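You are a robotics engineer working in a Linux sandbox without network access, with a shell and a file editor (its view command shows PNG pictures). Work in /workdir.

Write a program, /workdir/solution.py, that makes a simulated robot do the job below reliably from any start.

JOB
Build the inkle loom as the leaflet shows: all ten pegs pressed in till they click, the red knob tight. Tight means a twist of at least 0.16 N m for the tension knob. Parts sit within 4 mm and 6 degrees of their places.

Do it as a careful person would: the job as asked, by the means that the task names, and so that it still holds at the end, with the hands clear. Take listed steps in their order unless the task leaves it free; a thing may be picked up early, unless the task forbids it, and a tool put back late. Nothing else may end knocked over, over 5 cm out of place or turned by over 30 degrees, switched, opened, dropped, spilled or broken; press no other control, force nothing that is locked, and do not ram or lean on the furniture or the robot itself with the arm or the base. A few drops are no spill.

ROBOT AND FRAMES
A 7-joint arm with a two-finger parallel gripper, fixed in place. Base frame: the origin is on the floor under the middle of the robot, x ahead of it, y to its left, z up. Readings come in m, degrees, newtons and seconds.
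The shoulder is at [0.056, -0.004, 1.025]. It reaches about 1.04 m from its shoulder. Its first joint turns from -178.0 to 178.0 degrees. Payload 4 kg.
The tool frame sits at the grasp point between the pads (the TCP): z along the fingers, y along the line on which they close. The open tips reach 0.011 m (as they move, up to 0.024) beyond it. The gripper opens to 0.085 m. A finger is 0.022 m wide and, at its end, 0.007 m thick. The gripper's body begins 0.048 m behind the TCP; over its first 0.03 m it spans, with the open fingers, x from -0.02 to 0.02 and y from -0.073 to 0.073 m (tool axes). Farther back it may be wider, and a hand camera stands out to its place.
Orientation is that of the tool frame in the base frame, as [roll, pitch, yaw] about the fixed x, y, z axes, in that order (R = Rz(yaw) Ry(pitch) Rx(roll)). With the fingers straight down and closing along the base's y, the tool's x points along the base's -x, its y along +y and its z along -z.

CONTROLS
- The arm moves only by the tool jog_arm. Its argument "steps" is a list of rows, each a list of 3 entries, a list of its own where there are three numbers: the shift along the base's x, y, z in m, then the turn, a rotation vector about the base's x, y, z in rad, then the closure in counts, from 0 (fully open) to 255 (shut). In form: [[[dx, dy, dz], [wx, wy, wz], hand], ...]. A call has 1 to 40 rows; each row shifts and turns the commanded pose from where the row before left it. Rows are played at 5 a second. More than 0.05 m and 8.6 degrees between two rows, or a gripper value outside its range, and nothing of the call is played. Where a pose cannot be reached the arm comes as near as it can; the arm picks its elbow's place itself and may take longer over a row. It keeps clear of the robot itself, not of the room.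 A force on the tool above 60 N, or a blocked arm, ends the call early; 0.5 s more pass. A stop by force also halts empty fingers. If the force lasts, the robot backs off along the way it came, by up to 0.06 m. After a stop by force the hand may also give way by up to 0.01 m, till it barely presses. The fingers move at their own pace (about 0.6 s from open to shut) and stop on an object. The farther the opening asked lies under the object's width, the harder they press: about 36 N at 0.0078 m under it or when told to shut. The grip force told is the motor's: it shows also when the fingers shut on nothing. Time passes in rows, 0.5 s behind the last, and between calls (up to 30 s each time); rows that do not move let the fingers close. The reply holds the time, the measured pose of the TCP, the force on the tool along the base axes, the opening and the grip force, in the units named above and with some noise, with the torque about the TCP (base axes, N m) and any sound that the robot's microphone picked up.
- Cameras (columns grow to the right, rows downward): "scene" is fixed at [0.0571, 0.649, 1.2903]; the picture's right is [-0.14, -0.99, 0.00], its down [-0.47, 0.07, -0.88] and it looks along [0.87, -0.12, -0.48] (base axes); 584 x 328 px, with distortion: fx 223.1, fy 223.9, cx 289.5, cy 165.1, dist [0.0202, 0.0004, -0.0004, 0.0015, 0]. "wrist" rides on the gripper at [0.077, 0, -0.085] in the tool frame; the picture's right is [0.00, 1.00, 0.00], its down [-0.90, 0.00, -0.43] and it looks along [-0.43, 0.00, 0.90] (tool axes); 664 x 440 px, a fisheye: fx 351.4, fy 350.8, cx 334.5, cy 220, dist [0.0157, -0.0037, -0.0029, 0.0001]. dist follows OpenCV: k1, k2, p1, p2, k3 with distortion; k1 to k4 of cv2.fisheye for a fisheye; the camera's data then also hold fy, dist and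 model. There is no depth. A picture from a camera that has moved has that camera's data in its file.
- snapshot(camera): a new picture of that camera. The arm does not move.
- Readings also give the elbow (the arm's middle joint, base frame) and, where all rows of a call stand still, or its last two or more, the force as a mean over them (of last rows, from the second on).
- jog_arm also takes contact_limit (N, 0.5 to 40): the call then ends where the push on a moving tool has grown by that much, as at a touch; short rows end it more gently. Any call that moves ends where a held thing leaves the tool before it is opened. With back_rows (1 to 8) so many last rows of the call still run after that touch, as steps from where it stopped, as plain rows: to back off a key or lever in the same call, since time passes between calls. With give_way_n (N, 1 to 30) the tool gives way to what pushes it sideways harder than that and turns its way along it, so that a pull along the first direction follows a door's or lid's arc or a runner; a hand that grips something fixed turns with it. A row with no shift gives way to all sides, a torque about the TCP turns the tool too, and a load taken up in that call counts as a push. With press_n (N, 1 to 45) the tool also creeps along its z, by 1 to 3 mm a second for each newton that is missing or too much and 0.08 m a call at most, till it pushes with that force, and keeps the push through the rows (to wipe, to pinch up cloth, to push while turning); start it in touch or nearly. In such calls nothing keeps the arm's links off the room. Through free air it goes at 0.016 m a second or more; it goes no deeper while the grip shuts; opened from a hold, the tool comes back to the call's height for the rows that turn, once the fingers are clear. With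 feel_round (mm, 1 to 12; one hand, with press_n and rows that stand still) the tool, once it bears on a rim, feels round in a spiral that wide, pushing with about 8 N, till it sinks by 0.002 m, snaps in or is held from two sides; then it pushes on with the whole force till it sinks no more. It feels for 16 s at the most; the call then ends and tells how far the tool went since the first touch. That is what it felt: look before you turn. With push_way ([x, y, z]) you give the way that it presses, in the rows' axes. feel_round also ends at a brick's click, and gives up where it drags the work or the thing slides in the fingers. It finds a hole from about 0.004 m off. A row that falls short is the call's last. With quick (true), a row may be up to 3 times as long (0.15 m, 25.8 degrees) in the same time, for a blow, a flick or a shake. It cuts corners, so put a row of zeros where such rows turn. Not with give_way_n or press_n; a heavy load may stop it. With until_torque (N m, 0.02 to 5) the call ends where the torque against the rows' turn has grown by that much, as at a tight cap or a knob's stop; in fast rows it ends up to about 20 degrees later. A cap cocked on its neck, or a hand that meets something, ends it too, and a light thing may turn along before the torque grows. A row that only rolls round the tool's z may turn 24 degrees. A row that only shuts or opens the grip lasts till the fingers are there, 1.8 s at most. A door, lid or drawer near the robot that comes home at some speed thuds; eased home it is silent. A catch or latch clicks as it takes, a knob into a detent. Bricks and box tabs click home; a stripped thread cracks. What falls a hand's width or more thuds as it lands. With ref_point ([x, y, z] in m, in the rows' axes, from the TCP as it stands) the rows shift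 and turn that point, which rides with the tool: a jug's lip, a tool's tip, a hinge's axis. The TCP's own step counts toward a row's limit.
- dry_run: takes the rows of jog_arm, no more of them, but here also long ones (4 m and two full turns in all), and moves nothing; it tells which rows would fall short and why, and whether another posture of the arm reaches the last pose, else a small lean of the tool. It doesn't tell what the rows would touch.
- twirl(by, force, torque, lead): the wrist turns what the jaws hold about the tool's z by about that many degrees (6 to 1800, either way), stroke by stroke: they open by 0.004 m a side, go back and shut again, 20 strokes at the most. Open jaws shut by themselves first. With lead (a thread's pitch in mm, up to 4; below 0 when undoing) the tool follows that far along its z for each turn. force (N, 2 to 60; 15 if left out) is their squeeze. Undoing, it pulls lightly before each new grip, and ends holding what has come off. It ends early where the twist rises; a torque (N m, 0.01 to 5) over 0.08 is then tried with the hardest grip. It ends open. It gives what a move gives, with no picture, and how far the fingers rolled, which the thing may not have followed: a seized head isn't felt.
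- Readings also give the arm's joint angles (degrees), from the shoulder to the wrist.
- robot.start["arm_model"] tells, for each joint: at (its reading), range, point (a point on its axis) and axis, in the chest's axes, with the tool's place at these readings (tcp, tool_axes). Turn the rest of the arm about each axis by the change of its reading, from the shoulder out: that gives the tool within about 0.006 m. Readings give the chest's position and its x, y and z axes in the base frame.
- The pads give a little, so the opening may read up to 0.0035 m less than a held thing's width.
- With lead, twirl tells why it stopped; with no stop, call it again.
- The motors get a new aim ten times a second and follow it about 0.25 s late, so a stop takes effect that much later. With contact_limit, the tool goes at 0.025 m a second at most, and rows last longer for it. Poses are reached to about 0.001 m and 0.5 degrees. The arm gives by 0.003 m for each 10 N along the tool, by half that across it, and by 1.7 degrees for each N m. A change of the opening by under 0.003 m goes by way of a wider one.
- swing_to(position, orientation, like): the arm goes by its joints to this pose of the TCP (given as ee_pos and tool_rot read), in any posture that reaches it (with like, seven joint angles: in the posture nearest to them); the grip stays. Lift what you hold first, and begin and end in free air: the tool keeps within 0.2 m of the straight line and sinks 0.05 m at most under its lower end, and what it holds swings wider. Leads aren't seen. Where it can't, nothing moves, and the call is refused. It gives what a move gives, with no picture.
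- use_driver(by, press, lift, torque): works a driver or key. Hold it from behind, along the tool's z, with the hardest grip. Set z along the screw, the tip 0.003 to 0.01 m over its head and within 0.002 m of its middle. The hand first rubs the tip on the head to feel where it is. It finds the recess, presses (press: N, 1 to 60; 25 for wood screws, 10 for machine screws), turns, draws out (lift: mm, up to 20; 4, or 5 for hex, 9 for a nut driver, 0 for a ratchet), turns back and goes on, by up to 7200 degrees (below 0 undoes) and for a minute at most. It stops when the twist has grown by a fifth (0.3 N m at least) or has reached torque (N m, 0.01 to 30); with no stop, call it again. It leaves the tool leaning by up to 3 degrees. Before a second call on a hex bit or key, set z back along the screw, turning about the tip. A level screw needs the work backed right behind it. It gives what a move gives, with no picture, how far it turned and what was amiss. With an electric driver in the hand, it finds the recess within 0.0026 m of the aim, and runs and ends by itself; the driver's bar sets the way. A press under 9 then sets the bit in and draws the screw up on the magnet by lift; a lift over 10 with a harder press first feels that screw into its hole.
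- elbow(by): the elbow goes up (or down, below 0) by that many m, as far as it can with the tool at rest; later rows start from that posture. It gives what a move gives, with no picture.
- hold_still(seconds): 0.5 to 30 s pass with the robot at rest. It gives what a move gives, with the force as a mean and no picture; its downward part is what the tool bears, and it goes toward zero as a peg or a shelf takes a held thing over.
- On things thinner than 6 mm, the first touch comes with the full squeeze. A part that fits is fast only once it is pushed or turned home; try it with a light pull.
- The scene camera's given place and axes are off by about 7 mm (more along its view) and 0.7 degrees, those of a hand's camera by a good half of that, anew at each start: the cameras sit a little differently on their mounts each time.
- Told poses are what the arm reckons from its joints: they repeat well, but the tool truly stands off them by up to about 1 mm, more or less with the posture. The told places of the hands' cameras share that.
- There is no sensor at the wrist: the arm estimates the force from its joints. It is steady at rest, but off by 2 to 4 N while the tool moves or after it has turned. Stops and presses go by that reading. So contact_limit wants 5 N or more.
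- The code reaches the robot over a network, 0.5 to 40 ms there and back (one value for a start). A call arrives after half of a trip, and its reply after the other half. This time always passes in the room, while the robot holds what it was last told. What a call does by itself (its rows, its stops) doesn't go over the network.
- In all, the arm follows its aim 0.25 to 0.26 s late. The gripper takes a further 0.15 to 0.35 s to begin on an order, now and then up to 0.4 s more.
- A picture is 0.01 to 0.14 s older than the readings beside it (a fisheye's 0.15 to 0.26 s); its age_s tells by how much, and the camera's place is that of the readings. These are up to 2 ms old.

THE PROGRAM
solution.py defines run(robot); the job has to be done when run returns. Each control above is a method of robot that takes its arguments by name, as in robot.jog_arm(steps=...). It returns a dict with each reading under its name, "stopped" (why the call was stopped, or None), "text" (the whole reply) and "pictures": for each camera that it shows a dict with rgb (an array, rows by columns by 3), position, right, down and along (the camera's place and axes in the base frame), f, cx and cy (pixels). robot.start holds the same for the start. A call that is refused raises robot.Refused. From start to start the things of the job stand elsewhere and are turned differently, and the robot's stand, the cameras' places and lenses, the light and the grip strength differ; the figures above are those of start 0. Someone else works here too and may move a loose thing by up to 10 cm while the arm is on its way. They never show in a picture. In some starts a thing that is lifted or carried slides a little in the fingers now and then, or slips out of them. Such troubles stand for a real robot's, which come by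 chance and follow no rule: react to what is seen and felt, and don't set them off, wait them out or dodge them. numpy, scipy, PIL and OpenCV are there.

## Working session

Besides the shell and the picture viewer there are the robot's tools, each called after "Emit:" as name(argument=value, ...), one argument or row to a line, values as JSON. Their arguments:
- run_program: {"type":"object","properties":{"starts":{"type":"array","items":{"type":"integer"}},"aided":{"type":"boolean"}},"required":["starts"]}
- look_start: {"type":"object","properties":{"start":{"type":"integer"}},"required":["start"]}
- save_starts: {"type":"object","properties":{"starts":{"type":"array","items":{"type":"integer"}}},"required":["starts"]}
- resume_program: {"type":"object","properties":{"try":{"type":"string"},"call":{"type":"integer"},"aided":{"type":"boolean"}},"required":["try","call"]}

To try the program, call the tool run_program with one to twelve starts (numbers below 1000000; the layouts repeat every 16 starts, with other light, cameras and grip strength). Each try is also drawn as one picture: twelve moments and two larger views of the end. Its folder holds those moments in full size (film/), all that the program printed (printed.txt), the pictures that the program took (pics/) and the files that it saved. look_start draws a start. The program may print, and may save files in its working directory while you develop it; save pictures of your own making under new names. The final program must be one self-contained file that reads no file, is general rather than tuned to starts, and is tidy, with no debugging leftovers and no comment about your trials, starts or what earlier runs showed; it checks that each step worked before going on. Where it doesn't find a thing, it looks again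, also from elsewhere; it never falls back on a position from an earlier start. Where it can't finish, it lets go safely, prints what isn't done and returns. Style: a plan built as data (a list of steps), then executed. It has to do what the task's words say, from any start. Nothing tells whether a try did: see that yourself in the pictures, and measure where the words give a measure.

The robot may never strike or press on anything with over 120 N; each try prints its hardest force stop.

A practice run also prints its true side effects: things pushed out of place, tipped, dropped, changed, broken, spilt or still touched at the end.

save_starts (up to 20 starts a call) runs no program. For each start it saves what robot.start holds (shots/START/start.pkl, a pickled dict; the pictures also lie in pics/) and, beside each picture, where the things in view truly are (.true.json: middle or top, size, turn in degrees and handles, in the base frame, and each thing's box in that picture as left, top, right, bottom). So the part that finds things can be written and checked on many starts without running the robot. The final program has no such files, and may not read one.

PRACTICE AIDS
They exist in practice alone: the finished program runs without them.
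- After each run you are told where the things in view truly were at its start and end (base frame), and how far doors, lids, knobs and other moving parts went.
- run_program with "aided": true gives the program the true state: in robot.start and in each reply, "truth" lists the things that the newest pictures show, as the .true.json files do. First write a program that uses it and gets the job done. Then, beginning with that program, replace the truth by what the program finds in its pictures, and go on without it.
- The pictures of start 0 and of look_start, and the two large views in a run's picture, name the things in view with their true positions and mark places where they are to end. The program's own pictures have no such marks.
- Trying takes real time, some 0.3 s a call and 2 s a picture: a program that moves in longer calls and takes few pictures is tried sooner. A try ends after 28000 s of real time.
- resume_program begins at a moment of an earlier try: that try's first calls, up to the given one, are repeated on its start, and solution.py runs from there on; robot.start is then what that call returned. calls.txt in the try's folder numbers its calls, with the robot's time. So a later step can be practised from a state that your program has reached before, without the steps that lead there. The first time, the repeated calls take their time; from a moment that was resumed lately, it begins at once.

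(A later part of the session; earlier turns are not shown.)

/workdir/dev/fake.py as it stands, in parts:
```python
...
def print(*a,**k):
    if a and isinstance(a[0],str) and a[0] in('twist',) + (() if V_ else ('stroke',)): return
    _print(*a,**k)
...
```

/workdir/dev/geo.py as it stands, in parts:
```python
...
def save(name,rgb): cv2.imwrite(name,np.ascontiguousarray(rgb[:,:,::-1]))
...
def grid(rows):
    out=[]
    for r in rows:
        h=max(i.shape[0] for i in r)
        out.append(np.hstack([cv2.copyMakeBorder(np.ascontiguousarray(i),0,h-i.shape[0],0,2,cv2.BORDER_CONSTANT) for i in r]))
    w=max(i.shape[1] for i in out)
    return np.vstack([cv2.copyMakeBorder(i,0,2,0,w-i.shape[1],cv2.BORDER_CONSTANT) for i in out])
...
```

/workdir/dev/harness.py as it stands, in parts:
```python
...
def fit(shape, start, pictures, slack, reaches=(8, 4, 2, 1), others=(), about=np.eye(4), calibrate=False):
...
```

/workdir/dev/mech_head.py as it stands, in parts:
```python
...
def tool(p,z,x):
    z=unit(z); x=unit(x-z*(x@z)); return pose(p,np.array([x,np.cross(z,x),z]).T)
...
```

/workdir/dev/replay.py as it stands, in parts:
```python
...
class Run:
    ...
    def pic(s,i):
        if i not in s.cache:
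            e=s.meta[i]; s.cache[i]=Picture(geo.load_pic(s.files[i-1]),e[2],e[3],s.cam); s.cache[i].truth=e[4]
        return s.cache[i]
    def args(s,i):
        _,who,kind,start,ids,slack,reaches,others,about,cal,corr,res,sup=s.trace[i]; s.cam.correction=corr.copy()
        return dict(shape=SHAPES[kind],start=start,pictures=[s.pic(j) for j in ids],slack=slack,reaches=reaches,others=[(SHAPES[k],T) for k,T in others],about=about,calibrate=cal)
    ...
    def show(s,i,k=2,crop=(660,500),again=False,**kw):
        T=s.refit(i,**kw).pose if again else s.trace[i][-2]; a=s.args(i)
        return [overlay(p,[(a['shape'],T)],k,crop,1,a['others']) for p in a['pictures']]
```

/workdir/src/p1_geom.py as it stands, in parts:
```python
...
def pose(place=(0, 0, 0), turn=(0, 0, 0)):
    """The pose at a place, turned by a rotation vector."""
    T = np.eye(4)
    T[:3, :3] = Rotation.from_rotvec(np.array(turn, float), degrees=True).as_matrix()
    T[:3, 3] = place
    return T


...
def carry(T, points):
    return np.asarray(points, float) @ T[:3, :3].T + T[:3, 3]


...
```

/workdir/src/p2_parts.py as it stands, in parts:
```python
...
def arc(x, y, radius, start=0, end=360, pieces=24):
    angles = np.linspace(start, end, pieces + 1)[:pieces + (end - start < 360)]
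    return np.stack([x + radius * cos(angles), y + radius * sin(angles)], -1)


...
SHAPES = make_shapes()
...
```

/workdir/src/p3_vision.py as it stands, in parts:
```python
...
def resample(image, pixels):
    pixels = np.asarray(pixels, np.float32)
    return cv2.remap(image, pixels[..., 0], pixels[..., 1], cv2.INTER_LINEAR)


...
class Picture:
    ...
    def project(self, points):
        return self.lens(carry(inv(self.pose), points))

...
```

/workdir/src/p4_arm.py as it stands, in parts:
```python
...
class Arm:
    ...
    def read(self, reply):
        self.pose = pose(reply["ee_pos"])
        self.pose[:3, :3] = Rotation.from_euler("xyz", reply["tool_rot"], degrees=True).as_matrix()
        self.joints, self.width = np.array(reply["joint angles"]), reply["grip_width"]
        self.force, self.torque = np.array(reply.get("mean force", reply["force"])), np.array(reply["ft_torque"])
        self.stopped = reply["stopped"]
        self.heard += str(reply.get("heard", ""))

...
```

```bash
cd /workdir && sed -n '/^STEP 5/,$p' runs/022_start13/log.txt | cut -c1-215 | grep -v "^    pic" | head -150
```

```text
STEP 5 stand the short post in its mortise call 318 t 392.8 cpu 26
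    c319 t394.7  try_route<travel n5  [485.6 530.9 894.8] F [ 1.6 -0.7 -0.5] w85.3 q [ 20  42  13  83  21  36 -23]   
    c322 t397.8  try_route<travel n5  [543.4 472.1 894.1] F [ 1.7 -1.  -0.5] w85.3 q [-28  45 -25  82  -5  34  12]   
  recognise#198 short post [58, 59] 1 of 1 cpu 0.6
       [ 238.5 -118.6  -27.1]  err [-0.6 -0.9 -0.7] yaw -44.9/-45 tilt 0.0/0
  pick short post tilt 0 w 0.04 cost 0
    c325 t403.1  try_route<travel n8  [539.  525.7 844.1] F [1.2 0.1 0.6] w60.4 q [ -5  66 -19  33  17  82  40]   
  fit#200 confirm short post [58, 59, 60] sup 0.83 n718 moved [ 0.3  0.  -0. ] [-0.   0.6  0. ] err [-0.3 -0.9 -0.7] yaw -44.9/-45 tilt 0.6/0
  fit#201 confirm short post [60] sup 0.94 n212 moved [ 0.3 -0.   0. ] [-0.   0.   0.1] err [-0.1 -0.9 -0.7] yaw -44.8/-45 tilt 0.0/0
    c328 t405.8  pick<pick n2  [539.2 525.5 796. ] F [1.6 0.4 0. ] w60.4 q [ -6  69 -18  37  17  76  40]   
    c329 t407.5  feel<pick n6 {'contact_limit': 6} [539.4 525.9 773.8] F [-0.  -0.3  0.6] w60.4 q [ -6  70 -18  38  17  74  40]   
    c330 t409.1  grip<pick n1  [539.3 525.9 773.9] F [-0.1  0.   1. ] w40.0 q [ -6  70 -18  38  17  74  40]   
    c331 t410.0  pick<pick n2  [539.1 526.2 834.2] F [-0.9 -1.8 -1.9] w40.0 q [ -5  67 -18  34  17  81  41]   
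    c332 t413.6  try_route<travel n15  [459.1 542.5 823.6] F [-2.3 -1.5  0.5] w40.0 q [ -8  64 -39  52  36  74 143]   
  fit#203 check_hold short post [61] sup 0.78 n171 moved [-1.8 -1.2 -0.1] [-0.5 -0.  -0.1] err [-1.5 -0.9 -1.1] yaw 74.9/75 tilt 0.4/0
    c335 t415.1  lay_down<fetch n1  [460.3 544.1 785.5] F [-0.3 -2.8  0.3] w40.0 q [ -8  67 -38  52  36  71 143]   
    c336 t416.5  feel<lay_down n4 {'contact_limit': 6} [461.  544.9 774.4] F [-0.5  1.5  1.4] w40.0 q [ -8  68 -38  52  37  70 143]   
    c337 t417.6  grip<release n1  [460.8 544.5 773.7] F [-0.5  1.3  0.1] w59.6 q [ -8  68 -38  53  37  70 142]   
    c338 t418.5  release<lay_down n2  [461.  544.8 843.6] F [-0.8 -0.1  0.5] w59.6 q [ -8  63 -39  49  35  77 144]   
    c339 t423.1  try_route<travel n20  [405.8 543.  890.8] F [-2.1  1.8 -1.1] w85.3 q [ 28  38  14  92  24  31 -28]   
    c342 t425.6  try_route<travel n5  [469.9 490.6 891.8] F [-0.7  4.1 -0.9] w85.3 q [-28  42 -31  91  -2  29  11]   
  recognise#210 short post [62, 63] 1 of 1 cpu 0.6
       [ 158.8 -101.2  -26.5]  err [-0.5 -1.5 -0.1] yaw 75.4/75 tilt 0.0/0
  pick short post tilt 45 w 0.04 cost 0
    c345 t428.7  try_route<travel n5  [370.6 490.7 824.2] F [ 1.3  1.1 -1.3] w60.4 q [ 42  43  27 123 -29 -21 -11]   
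  fit#212 confirm short post [62, 63, 64] sup 0.96 n724 moved [0.  0.1 0.1] [ 0.5  0.3 -0. ] err [-0.4 -1.5 -0. ] yaw 75.3/75 tilt 0.6/0
  fit#213 confirm short post [64] sup 0.92 n218 moved [ 0.2  0.2 -0. ] [ 0. -0. -0.] err [-0.2 -1.3 -0. ] yaw 75.3/75 tilt 0.0/0
    c348 t430.4  pick<pick n2  [400.4 508.6 790.6] F [ 0.3  1.1 -1.7] w60.4 q [ 36  49  24 118 -26 -22 -12]   
    c349 t432.1  feel<pick n6 {'contact_limit': 6} [414.4 515.9 775.2] F [1.1 0.7 0.9] w60.4 q [ 34  52  23 115 -25 -22 -13]   
    c350 t434.0  grip<pick n1  [413.9 516.1 775.7] F [-0.4  1.5  2.4] w40.0 q [ 34  51  22 115 -25 -23 -13]   
    c351 t434.9  pick<pick n2  [414.3 515.7 835.5] F [-0.4  1.6  1.1] w40.0 q [ 37  44  28 116 -27 -15 -10]   
    c352 t439.8  try_route<travel n22  [164.7 645.7 912.7] F [-1.6  0.6  2.7] w40.0 q [ -5  42 -49 111 -62 -16 -90]   
  fit#215 check_hold short post [65] sup 0.78 n174 moved [-0.1 -0.5 -3.3] [-0.   0.  -0.2] err [ 0.1 -1.2 -1.3] yaw -44.6/-45 tilt 89.9/90
  fit#216 check_base base [65] sup 0.97 n235 moved [ 0.3  1.2 -0.9] [-0.1 -0.  -0.2] at [300.3 644.8 783.1] yaw -45.00
    c355 t441.3  lower<set_post n1  [165.  648.1 902.2] F [-1.6  1.1  2.8] w40.0 q [ -6  44 -50 112 -60 -19 -92]   
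    c356 t442.6  feel<lower n9 {'contact_limit': 6} [165.5 647.6 894.8] F [ 1.  -1.  -1.5] w40.0 q [ -6  45 -51 112 -58 -20 -93]  stopped in row 4: the force on the tool changed by as much as was asked; the commande
    c357 t445.6  lower<set_post n5 {'press_n': 12, 'feel_round': 3, 'push_way': [0, 0, -1]} [165.3 647.2 870.5] F [ 0.9 -0.8  4.5] w40.0 q [ -7  51 -53 113 -51 -25 -96]  stopped in row 5: it sank and bears again, or
    c358 t446.7  grip<release n1  [165.2 647.1 870.4] F [ 0.7 -0.5  1. ] w60.0 q [ -7  51 -53 113 -51 -25 -96]   
    c359 t447.6  release<set_post n2  [165.  597.7 919.1] F [ 0.8 -1.3  0.9] w60.0 q [-13  40 -56 120 -55 -19 -96]   
  fit#218 check_base base [66] sup 0.85 n463 moved [ 0.5 -0.8  0.7] [0.1 0.1 0.4] at [300.8 644.1 783.8] yaw -44.57
  fit#219 check_seat short post [66] sup 0.92 n170 moved [-0.5  1.  -0.4] [-0.2 -0.1  0.1] err [-0.3 -0.3 -1.4] yaw -44.6/-45 tilt 89.6/90
STEP 6 stand the medium post in its mortise call 361 t 448.3 cpu 29
    c362 t453.0  try_route<travel n20  [558.3 556.5 893.3] F [ 1.8 -1.8 -1.5] w84.8 q [ 18  51  20  66   8  43 -12]   
    c365 t455.4  try_route<travel n5  [613.4 493.2 894.1] F [ 0.6  1.8 -0.8] w84.8 q [-21  51 -12  65 -16  43  17]   
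  recognise#226 medium post [67, 68] 1 of 1 cpu 0.6
       [ 309.6 -100.5  -25.5]  err [-0.5 -0.9  0. ] yaw -44.9/-45 tilt 0.0/0
  pick medium post tilt 15 w 0.04 cost 8
    c368 t460.7  try_route<travel n7  [610.7 523.  844. ] F [ 0.9  0.4 -2.4] w60.0 q [-14  67 -15  33   1  72  54]   
  fit#228 confirm medium post [67, 68, 69] sup 0.83 n934 moved [0.1 0.2 0. ] [-0.2  0.5 -0. ] err [-0.4 -0.6  0. ] yaw -44.9/-45 tilt 0.5/0
  fit#229 confirm medium post [69] sup 0.96 n262 moved [0.2 0.2 0. ] [-0.  0.  0.] err [-0.2 -0.4  0.1] yaw -44.9/-45 tilt 0.0/0
    c371 t462.4  pick<pick n2  [611.8 536.6 798.2] F [ 1.3  0.4 -3.7] w60.0 q [-12  72 -14  31   2  69  53]   
    c372 t464.1  feel<pick n6 {'contact_limit': 6} [611.7 542.1 776.8] F [ 0.6 -0.4  0.6] w60.0 q [-12  74 -14  30   2  68  53]   
    c373 t465.7  grip<pick n1  [611.8 542.1 776.8] F [-0.1 -0.9  0.4] w40.0 q [-12  74 -14  30   2  68  53]   
    c374 t466.6  pick<pick n2  [611.8 542.2 836.5] F [-2.3  0.4  0.1] w40.0 q [-11  71 -14  25   1  76  52]   
    c375 t470.0  try_route<travel n14  [423.4 504.4 826.9] F [-1.1 -0.1  4.1] w40.0 q [-10  62 -29  52  14  80 125]   
  fit#231 check_hold medium post [70] sup 0.84 n173 moved [-1.6 -0.3  0.7] [-0.8 -0.   0.2] err [-0.7 -0.9  0.3] yaw 45.2/45 tilt 0.6/0
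    c378 t472.2  lay_down<fetch n1  [425.  505.1 788.1] F [-0.5 -2.2  2.2] w40.0 q [-10  66 -28  52  14  77 126]   
    c379 t473.5  feel<lay_down n4 {'contact_limit': 6} [425.3 505.4 777.4] F [0.  0.1 2.2] w40.0 q [-10  66 -28  53  15  75 126]   
    c380 t474.6  grip<release n1  [425.3 505.4 776.4] F [ 0.8 -0.1  0.5] w60.0 q [-11  66 -28  52  14  76 126]   
    c381 t476.2  release<lay_down n2  [443.3 505.1 842. ] F [ 0.8  1.3 -0.8] w60.0 q [-10  64 -29  44  14  86 127]   
    c382 t480.2  try_route<travel n17  [365.6 506.4 893.1] F [-1.4  0.4 -1.7] w84.8 q [ 42  34  29 103  13  25 -21]   
    c385 t483.3  try_route<travel n5  [430.  454.3 893.9] F [-0.7  3.  -0.6] w84.8 q [-24  34 -20 102 -24  26  31]   
  recognise#238 medium post [71, 72] 1 of 1 cpu 0.6
       [ 117.9 -140.7  -26.2] sup 0.81 err [-1.1 -1.4 -0.1] yaw 44.9/45 tilt 2.1/0
  pick medium post tilt 45 w 0.04 cost 0
    c388 t487.9  try_route<travel n8  [318.6 506.6 826.5] F [ 1.1  0.8 -1.4] w60.0 q [ 76  67  68 102 -27  31 -58]   
  fit#240 confirm medium post [71, 72, 73] sup 0.83 n934 moved [0.2 0.4 0.4] [ 0.4 -0.5 -0.2] err [-0.9 -1.   0.3] yaw 44.7/45 tilt 1.7/0
  fit#241 confirm medium post [73] sup 0.95 n278 moved [ 0.3  0.5 -0. ] [0.  0.  0.1] err [-0.6 -0.6  0.3] yaw 44.9/45 tilt 0.0/0
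    c391 t489.5  pick<pick n2  [353.6 504.5 791.5] F [ 1.1  1.3 -1.8] w60.0 q [ 70  69  63 103 -30  23 -56]   
    c392 t491.2  feel<pick n6 {'contact_limit': 6} [368.9 505.2 775.6] F [-2.  -0.4  0.8] w60.0 q [ 67  70  61 102 -31  21 -56]   
    c393 t493.1  grip<pick n1  [369.  504.8 775.7] F [-1.1 -0.9 -0.3] w40.0 q [ 67  70  60 102 -31  20 -55]   
    c394 t494.1  pick<pick n2  [369.3 505.2 836.4] F [ 0.8 -0.3 -0.5] w40.0 q [ 69  64  66 102 -27  26 -54]   
    c395 t498.6  try_route<travel n20  [435.8 648.8 930.6] F [-0.9 -0.1  2.4] w40.0 q [ 19  48  36  81 -83  55 -82]   
  fit#243 check_hold medium post [74] sup 0.85 n218 moved [ 0.  -0.8 -1.8] [-0.8 -0.  -0. ] err [-0.1 -1.6 -1.2] yaw -44.5/-44 tilt 88.9/89
  fit#244 check_base base [74] sup 0.99 n231 moved [-0.6 -0.6 -0.2] [-0.  -0.   0.1] at [300.2 643.4 783.6] yaw -44.48
    c398 t500.1  lower<set_post n1  [435.4 648.3 919.2] F [-1.4 -1.1  1.2] w40.0 q [ 18  48  35  82 -85  54 -79]   
    c399 t501.5  feel<lower n9 {'contact_limit': 6} [435.5 648.6 913.3] F [-0.5 -0.4  1.1] w40.0 q [ 18  49  36  82 -86  55 -78]  stopped in row 5: the force on the tool changed by as much as was asked; the commande
    c400 t508.5  lower<set_post n5 {'press_n': 12, 'feel_round': 3, 'push_way': [0, 0, -1]} [437.1 646.5 886.9] F [-0.4  0.4  6.4] w40.0 q [ 16  51  32  84 -91  53 -73]  stopped in row 5: it sank and bears again, or
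    c401 t509.6  grip<release n1  [437.  646.4 886.8] F [0.6 1.1 0.9] w60.0 q [ 16  51  32  84 -91  53 -73]   
    c402 t510.7  release<set_post n2  [438.1 595.8 934.6] F [ 0.6 -0.1  0.2] w60.0 q [ 14  44  34  90 -86  57 -72]   
  fit#246 check_base base [75] sup 0.89 n318 moved [-0.4 -0.1  0.2] [-0.  -0.1 -0.3] at [299.8 643.3 783.9] yaw -44.79
  fit#247 check_seat medium post [75] sup 0.92 n230 moved [ 0.2  0.1 -0.2] [-0.3 -0.2  0. ] err [-0.7 -0.2 -1.4] yaw -45.0/-45 tilt 89.5/90
STEP 7 stand the tall post in its mortise call 404 t 511.4 cpu 33
    c405 t516.1  try_route<travel n20  [631.  595.7 892.6] F [-0.6 -0.2 -2.3] w85.3 q [ 19  67  50  38 -30  60   4]   
    c408 t518.5  try_route<travel n5  [684.4 532.7 893.1] F [-0.1  1.  -0.9] w85.3 q [ -7  64  29  38 -52  64  24]   
  recognise#254 tall post [76, 77] 1 of 1 cpu 0.9
       [384.1 -58.7 -26.5]  err [-0.4 -1.  -0.5] yaw -44.9/-45 tilt 0.0/0
  pick tall post tilt 45 w 0.04 cost 23
    c411 t523.9  try_route<travel n7  [683.9 519.2 824.7] F [ 0.4  1.6 -2.2] w60.0 q [-20  71  10  41 -60  63  94]   
  fit#256 confirm tall post [76, 77, 78] sup 0.88 n1304 moved [0.  0.1 0.2] [-0.1  0.8  0. ] err [-0.4 -0.9 -0.3] yaw -44.9/-45 tilt 0.8/0
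  fit#257 confirm tall post [78] sup 1.00 n357 moved [0.1 0.2 0. ] [-0. -0. -0.] err [-0.3 -0.7 -0.3] yaw -44.9/-45 tilt 0.0/0
    c414 t525.6  pick<pick n2  [683.1 553.4 790.2] F [-0.4 -0.1 -1.4] w60.0 q [-18  77  10  34 -60  61  91]   
    c415 t527.4  feel<pick n6 {'contact_limit': 6} [684.1 568.7 775.1] F [1.3 0.6 1.9] w60.0 q [-17  80  10  30 -59  61  88]   
    c416 t529.0  grip<pick n1  [684.3 568.4 774.9] F [1.5 0.9 0.9] w40.0 q [-17  80  10  30 -59  61  89]   
    c417 t530.0  pick<pick n2  [683.9 568.4 834.5] F [ 0.4  1.2 -0.2] w40.0 q [-17  75  11  30 -57  64  85]   
    c418 t533.0  try_route<travel n12  [434.2 495.2 823.8] F [0.5 0.6 2.7] w40.0 q [-13  68   6  48 -43  92 131]   
  fit#259 check_hold tall post [79] sup 0.91 n226 moved [-1.   0.1  0.4] [-0.2  0.   0.5] err [-0.1 -0.  -0.1] yaw 15.3/15 tilt 0.2/0
    c421 t534.6  lay_down<fetch n1  [434.4 494.1 785.9] F [-0.7  1.   0.9] w40.0 q [-12  71   7  48 -44  89 133]   
    c422 t535.9  feel<lay_down n4 {'contact_limit': 6} [434.9 494.4 774.9] F [1.2 0.6 1.8] w40.0 q [-12  72   7  48 -44  89 133]   
    c423 t537.0  grip<release n1  [435.  494.3 774.2] F [1.  0.1 0.9] w60.4 q [-12  73   7  47 -44  89 133]   
    c424 t538.0  release<lay_down n2  [477.2 468.7 823.4] F [ 2.   1.1 -2.2] w60.4 q [-16  73   7  37 -43  99 129]   
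    c425 t541.4  try_route<travel n14  [365.2 502.4 893.4] F [ 1.4  0.1 -2.5] w85.3 q [ 59  44  61 105 -38  29  25]   
    c428 t543.7  try_route<travel n5  [428.6 451.  893.3] F [ 1.3  2.1 -0.9] w85.3 q [ 10  34  31 104 -64  44  62]   
  recognise#266 tall post [80, 81] 1 of 1 cpu 0.9
       [ 118.1 -141.   -26.1]  err [-0.9 -1.5  0.2] yaw 14.6/15 tilt 0.0/0
  pick tall post tilt 45 w 0.04 cost 0
    c431 t548.4  try_route<travel n12  [366.2 532.5 825.9] F [ 1.6 -0.7 -1.4] w60.4 q [ 62  86  90  69 -43  76 -74]   
  fit#268 confirm tall post [80, 81, 82] sup 0.98 n1111 moved [ 0.1  0.2 -0.2] [ 0.1 -0.1 -0. ] err [-0.8 -1.3  0.1] yaw 14.6/15 tilt 0.1/0
  fit#269 confirm tall post [82] sup 0.99 n342 moved [0.1 0.5 0. ] [ 0.  0. -0.] err [-0.7 -0.8  0.1] yaw 14.6/15 tilt 0.0/0
    c434 t550.3  pick<pick n2  [395.9 515.3 792. ] F [ 2.1 -0.6 -1.3] w60.4 q [ 60  89  88  71 -46  71 -72]   
    c435 t552.0  feel<pick n6 {'contact_limit': 6} [409.5 507.8 776.3] F [-0.6  1.2  1.6] w60.4 q [ 59  90  87  72 -47  68 -71]   
    c436 t553.8  grip<pick n1  [409.3 508.5 776.3] F [-1.5  0.3  1.3] w40.0 q [ 59  90  87  72 -47  68 -71]   
    c437 t554.7  pick<pick n2  [408.9 507.8 836.9] F [-0.5 -0.2 -2.1] w40.0 q [ 59  85  90  72 -44  72 -68]   
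    c438 t559.4  try_route<travel n20  [249.4 644.8 930.5] F [0.2 0.4 0.5] w40.0 q [  60   54   77  107 -106   70  -81]   
  fit#271 check_hold tall post [83] sup 0.87 n202 moved [-0.1 -0.9 -2. ] [ 0.4  0.  -0.3] err [-0.1 -1.1 -0.9] yaw -44.8/-45 tilt 90.1/90
  fit#272 check_base base [83] sup 0.96 n148 moved [ 0.6  1.7 -0.8] [-0.  -0.  -0.3] at [300.4 645.  783. ] yaw -45.06
    c441 t561.1  lower<set_post n1  [249.7 647.8 918. ] F [-0.8  0.   0.8] w40.0 q [  60   56   75  107 -107   69  -80]   
    c442 t563.8  feel<lower n9 {'contact_limit': 6} [250.5 647.9 887. ] F [-1.1  0.2  0.3] w40.0 q [  59   59   73  108 -111   69  -77]  stopped in row 9: the force on the tool changed by as much as was asked; the c
    c443 t564.9  grip<release n1  [250.5 647.9 887. ] F [-1.   0.3  0. ] w60.0 q [  59   59   73  108 -111   69  -77]   
    c444 t565.8  release<set_post n2  [249.3 598.4 936.7] F [-1.   0.  -1.5] w60.0 q [  61   51   79  114 -104   72  -75]   
  fit#274 check_base base [84] sup 0.85 n299 moved [-0.2 -0.5  0.1] [0.1 0.  0.3] at [300.1 644.5 783.2] yaw -44.75
  fit#275 check_seat tall post [84] sup 0.97 n300 moved [-0.3 -0.2  0.7] [-0.3  0.   0. ] err [-0.6  0.2 -1.2] yaw -44.7/-45 tilt 89.6/90
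STEP 8 press peg 1 into the short post call 446 t 566.5 cpu 38
    c447 t574.0  try_route<travel n30  [ 43.6 601.3 860.1] F [ 0.3 -1.1 -2.2] w85.3 q [101  63  83 108 -74  47  52]   
    c450 t576.4  try_route<travel n5  [103.6 597.9 860.6] F [ 0.7  1.6 -2.8] w85.3 q [ 67  51  66 107 -87  68  74]   
  recognise#280 peg [85, 86] 1 of 1 cpu 0.3
       [-222.2   -9.1  -21.5]  err [ 0.2 -0.6 -1.2] yaw -44.5/-45 tilt 0.0/90
  pick peg 8 tilt 15 w 0.014 cost 0
    c453 t583.4  try_route<travel n26  [ 78.8 600.5 845.7] F [ 0.4  0.8 -2.4] w26.4 q [  83   67   87   99  -81   77 -118]   
  fit#282 confirm peg [85, 86, 87] sup 0.63 n455 moved [-0.   0.   0.1] [ 0.2 -0.  -0.1] err [ 0.2 -0.6 -1. ] yaw -44.5/-45 tilt 0.2/90
  fit#283 confirm peg [87] sup 0.50 n164 moved [-0.  -0.3 -0. ] [ 0. -0.  0.] err [ 0.2 -0.9 -1.1] yaw -44.5/-45 tilt 0.0/90
    c456 t585.1  pick<pick n2  [ 78.8 613.2 799.9] F [0.4 0.8 0.6] w26.4 q [  81   72   83   98  -86   74 -117]   
    c457 t586.8  feel<pick n6 {'contact_limit': 6} [ 78.6 619.2 779. ] F [-0.6  0.1 -2.4] w26.4 q [  80   73   81   97  -88   72 -117]   
    c458 t587.9  grip<pick n1  [ 78.5 619.1 779. ] F [-0.6 -0.4 -2.4] w14.4 q [  80   73   81   97  -88   72 -117]   
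    c459 t589.0  pick<pick n2  [ 77.9 619.1 839.2] F [-0.1 -0.4 -2.6] w14.4 q [  81   68   86   95  -82   76 -120]   
    c460 t591.3  try_route<travel n9  [166.4 566.6 900.6] F [-1.6 -0.5 -0.2] w14.4 q [  74   60   89   99  -74   80 -110]   
  fit#285 check_hold peg [88] sup 0.47 n79 moved [-0.   1.3  1.2] [-0.6  0.  -0. ] err [ 0.1 -0.5 -0.2] yaw -44.7/-45 tilt 0.8/89
  fit#286 check_base base [88] sup 0.57 n287 moved [0.1 0.4 0.3] [ 0.  -0.  -0.1] at [300.3 644.9 783.5] yaw -44.87
  fit#287 aim_peg short post [88] sup 1.00 n15 moved [-0.   0.1  0.1] [-0.6  0.   0. ] err [-0.2  0.7 -1.5] yaw -44.9/-45 tilt 89.3/90
    c463 t593.2  aim_peg<press_peg n2  [166.2 581.7 830.2] F [-1.  -1.  -0.8] w14.4 q [  72   66   84  100  -82   76 -107]   
  fit#289 aim_peg short post [88, 89] sup 0.44 n85 moved [0.  0.1 0.1] [ 0.2  0.  -0.2] err [-0.   0.6 -1.4] yaw -44.9/-45 tilt 89.5/90
TROUBLE c465 p89 the short post does not stand as it did
press peg 1 into the short post: the short post does not stand as it did
    c466 t595.4  let_go<attempt n1  [166.5 581.4 870.4] F [-1.1 -0.8 -2.1] w14.4 q [  72   63   87   98  -78   78 -110]   
    c467 t599.4  grip<release n1  [166.4 581.3 870.5] F [-0.2 -0.8 -1.9] w26.0 q [  72   63   87   98  -78   78 -110]   
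    c468 t600.3  release<let_go n2  [165.9 563.7 938.8] F [-1.2 -1.8 -2.1] w26.0 q [  74   57   93   96  -71   83 -112]   
    c469 t605.3  try_route<travel n22  [130.  570.9 951.4] F [-0.5 -0.6 -3.2] w85.3 q [ 95  45  81 106 -47  42  36]   
    c472 t607.5  try_route<travel n5  [187.2 558.5 951. ] F [-1.   0.8 -3.1] w85.3 q [ 56  32  59 105 -67  59  62]   
  recognise#294 peg [90, 91] 1 of 1 cpu 0.3
       [-129.4 -135.5  -26.5]  err [-0.6 -2.2 -1.7] yaw 139.4/-41 tilt 0.0/90
```

```bash
cd /workdir && cat > tmp/a.py <<'E'
exec(open('/workdir/dev/replay.py').read())
ims=[]
for s,ids in ((13,(23,26,44,50)),(16,(31,45,50,60)),(26,(32,45,50,52))):
    R=Run('022_start%d'%s)
    R.args([i for i,e in enumerate(R.trace) if e[0]=='fit'][-1])
    for i in ids:
        p=R.pic(i); k=[t for t in p.truth if t['name']=='tension knob'][0]
        c=p.project(np.array(k['centre']))
        im=cv2.getRectSubPix(cv2.imread(R.files[i-1])[...,::-1].copy(),(160,160),tuple(map(float,c)))
        ims.append(cv2.resize(im,None,fx=2,fy=2,interpolation=cv2.INTER_CUBIC))
from PIL import Image
Image.fromarray(np.vstack([np.hstack(ims[i:i+4]) for i in (0,4,8)])).save('tmp/a.png')
E
python3 tmp/a.py
```

```text
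(no output)
```

View /workdir/tmp/a.png

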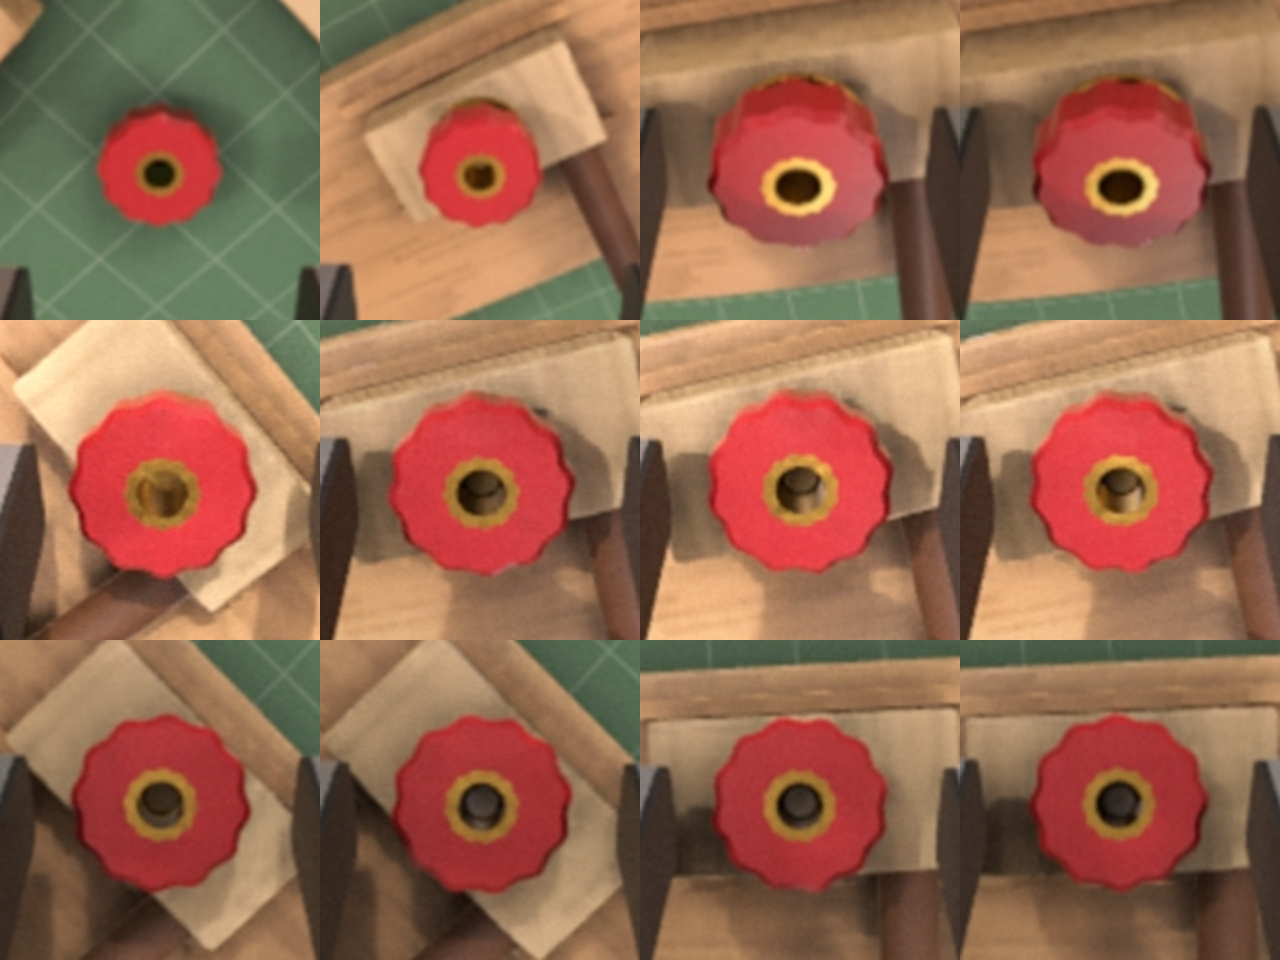

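```bash
cd /workdir && cat > tmp/a.py <<'E'
exec(open('/workdir/dev/replay.py').read())
def spin(p,T):
    angles=np.arange(0,360,2.5)
    ring=np.array([np.c_[arc(0,0,r,pieces=len(angles)),np.full(len(angles),0.008)] for r in np.arange(0.013,0.018,0.0004)])
    rgb=resample(p.rgb,p.project(carry(T,ring)))
    red=np.log((rgb[...,0]+4)/(rgb[...,1]+4))
    h=(red.sum(0)*np.exp(12j*np.radians(angles))).mean()
    return np.degrees(np.angle(h))/12,abs(h)
for s in (13,16,26):
    R=Run('022_start%d'%s); out=[]
    for i,e in enumerate(R.trace):
        if e[0]=='fit' and e[1]=='check_base':
            a=R.args(i); p=a['pictures'][0]; k=[t for t in p.truth if t['name']=='tension knob']
            if not k or k[0]['centre'][2]<0.81 or k[0]['centre'][2]>0.83 or norm(p.tool[:3,3]-k[0]['centre'])>0.03: continue
            T=e[-2]@pose((0.046,0.020,k[0]['centre'][2]-0.785))
            byaw=np.degrees(np.arctan2(T[1,0],T[0,0]))
            ph,m=spin(p,T)
            f=fit(SHAPES['knob'],T,[p],(0.002,0.002,0.0005,0.1,0.1,0.1),(6,3,1))
            ph2,m2=spin(p,f.pose)
            w=lambda x:(x+15)%30-15
            out.append('%.0f/%.0f(%.2f,%.2f)'%(w(ph+byaw-k[0]['yaw']),w(ph2+byaw-k[0]['yaw']),m2,f.support))
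    print(s,*out)
R=Run('022_start13')
geo.save(geo.grid(R.show(283,2,(640,480))+R.show(285,2,(640,480))+R.show(286,1,(640,480))+R.show(289,2,(640,480))[1:],2),'tmp/a.png') if False else None
from PIL import Image
ims=R.show(283,2,(640,480))+R.show(285,2,(640,480))+R.show(286,1,(640,480))+R.show(289,3,(640,480))[1:]
Image.fromarray(np.vstack([np.hstack(ims[:2]),np.hstack(ims[2:])])).save('tmp/a.png')
E
python3 tmp/a.py
```

```text
13 2/2(0.26,0.76) 1/0(0.25,0.75) 1/1(0.25,0.72) 3/2(0.17,0.75) 0/1(0.20,0.79) -1/-0(0.19,0.76) 1/3(0.25,0.78) 1/2(0.14,0.86) 1/2(0.26,0.77) 2/3(0.24,0.83) 0/1(0.26,0.83) 3/2(0.23,0.84) 0/1(0.22,0.85) 1/2(0.19,0.82) -1/-1(0.08,0.82) -6/-13(0.06,0.78) -5/-12(0.05,0.79) -5/-10(0.04,0.79) -5/-6(0.04,0.78) -1/-15(0.03,0.77) 3/14(0.04,0.79) 8/12(0.06,0.77) -4/-14(0.04,0.76) -9/15(0.05,0.78) -2/13(0.02,0.76) 6/9(0.07,0.75) -4/15(0.03,0.75) -6/14(0.04,0.81) -8/15(0.04,0.80) -11/-15(0.08,0.78)
16 0/0(0.49,0.87) 1/1(0.46,0.88) -0/-0(0.47,0.90) 1/1(0.48,0.85) 1/1(0.50,0.90) -0/-0(0.47,0.89) 1/1(0.45,0.85) 0/0(0.50,0.88) -0/-0(0.49,0.89) -1/-1(0.54,0.83) 0/0(0.46,0.90) 0/0(0.50,0.86) 0/0(0.47,0.86) 0/0(0.45,0.90) -0/-0(0.51,0.91) -0/0(0.46,0.91) 0/0(0.47,0.92) -0/-0(0.47,0.94) -0/0(0.48,0.92) 0/1(0.45,0.89) -0/0(0.46,0.89) -1/-0(0.45,0.89) -0/-0(0.45,0.88) -1/-0(0.45,0.91) -1/-1(0.47,0.90) 0/0(0.49,0.90) -0/0(0.45,0.89) -0/-0(0.46,0.91) -1/-0(0.48,0.91) -1/-0(0.51,0.93) -1/-0(0.48,0.89) 0/1(0.45,0.89) 1/1(0.47,0.92) 0/0(0.46,0.91) 0/0(0.46,0.91) 0/0(0.48,0.87) -0/0(0.48,0.93) -1/-0(0.46,0.91) -0/-0(0.44,0.90) -1/-0(0.50,0.90) 1/1(0.49,0.93)
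26 1/1(0.57,0.90) 0/0(0.50,0.78) -0/-0(0.55,0.89) 0/0(0.59,0.90) 0/0(0.61,0.83) 1/1(0.55,0.86) -0/-0(0.53,0.87) -0/-0(0.60,0.87) 0/0(0.57,0.88) 0/0(0.45,0.90) -0/-0(0.56,0.86) 0/0(0.62,0.86) 0/0(0.56,0.83) 0/0(0.54,0.88) -0/-0(0.55,0.86) 0/0(0.56,0.87) 1/1(0.47,0.81) 1/0(0.49,0.81) -0/-0(0.48,0.82) -0/-0(0.53,0.93) 0/0(0.54,0.92) 1/1(0.56,0.88) -0/-0(0.56,0.80) 1/1(0.53,0.90)
```

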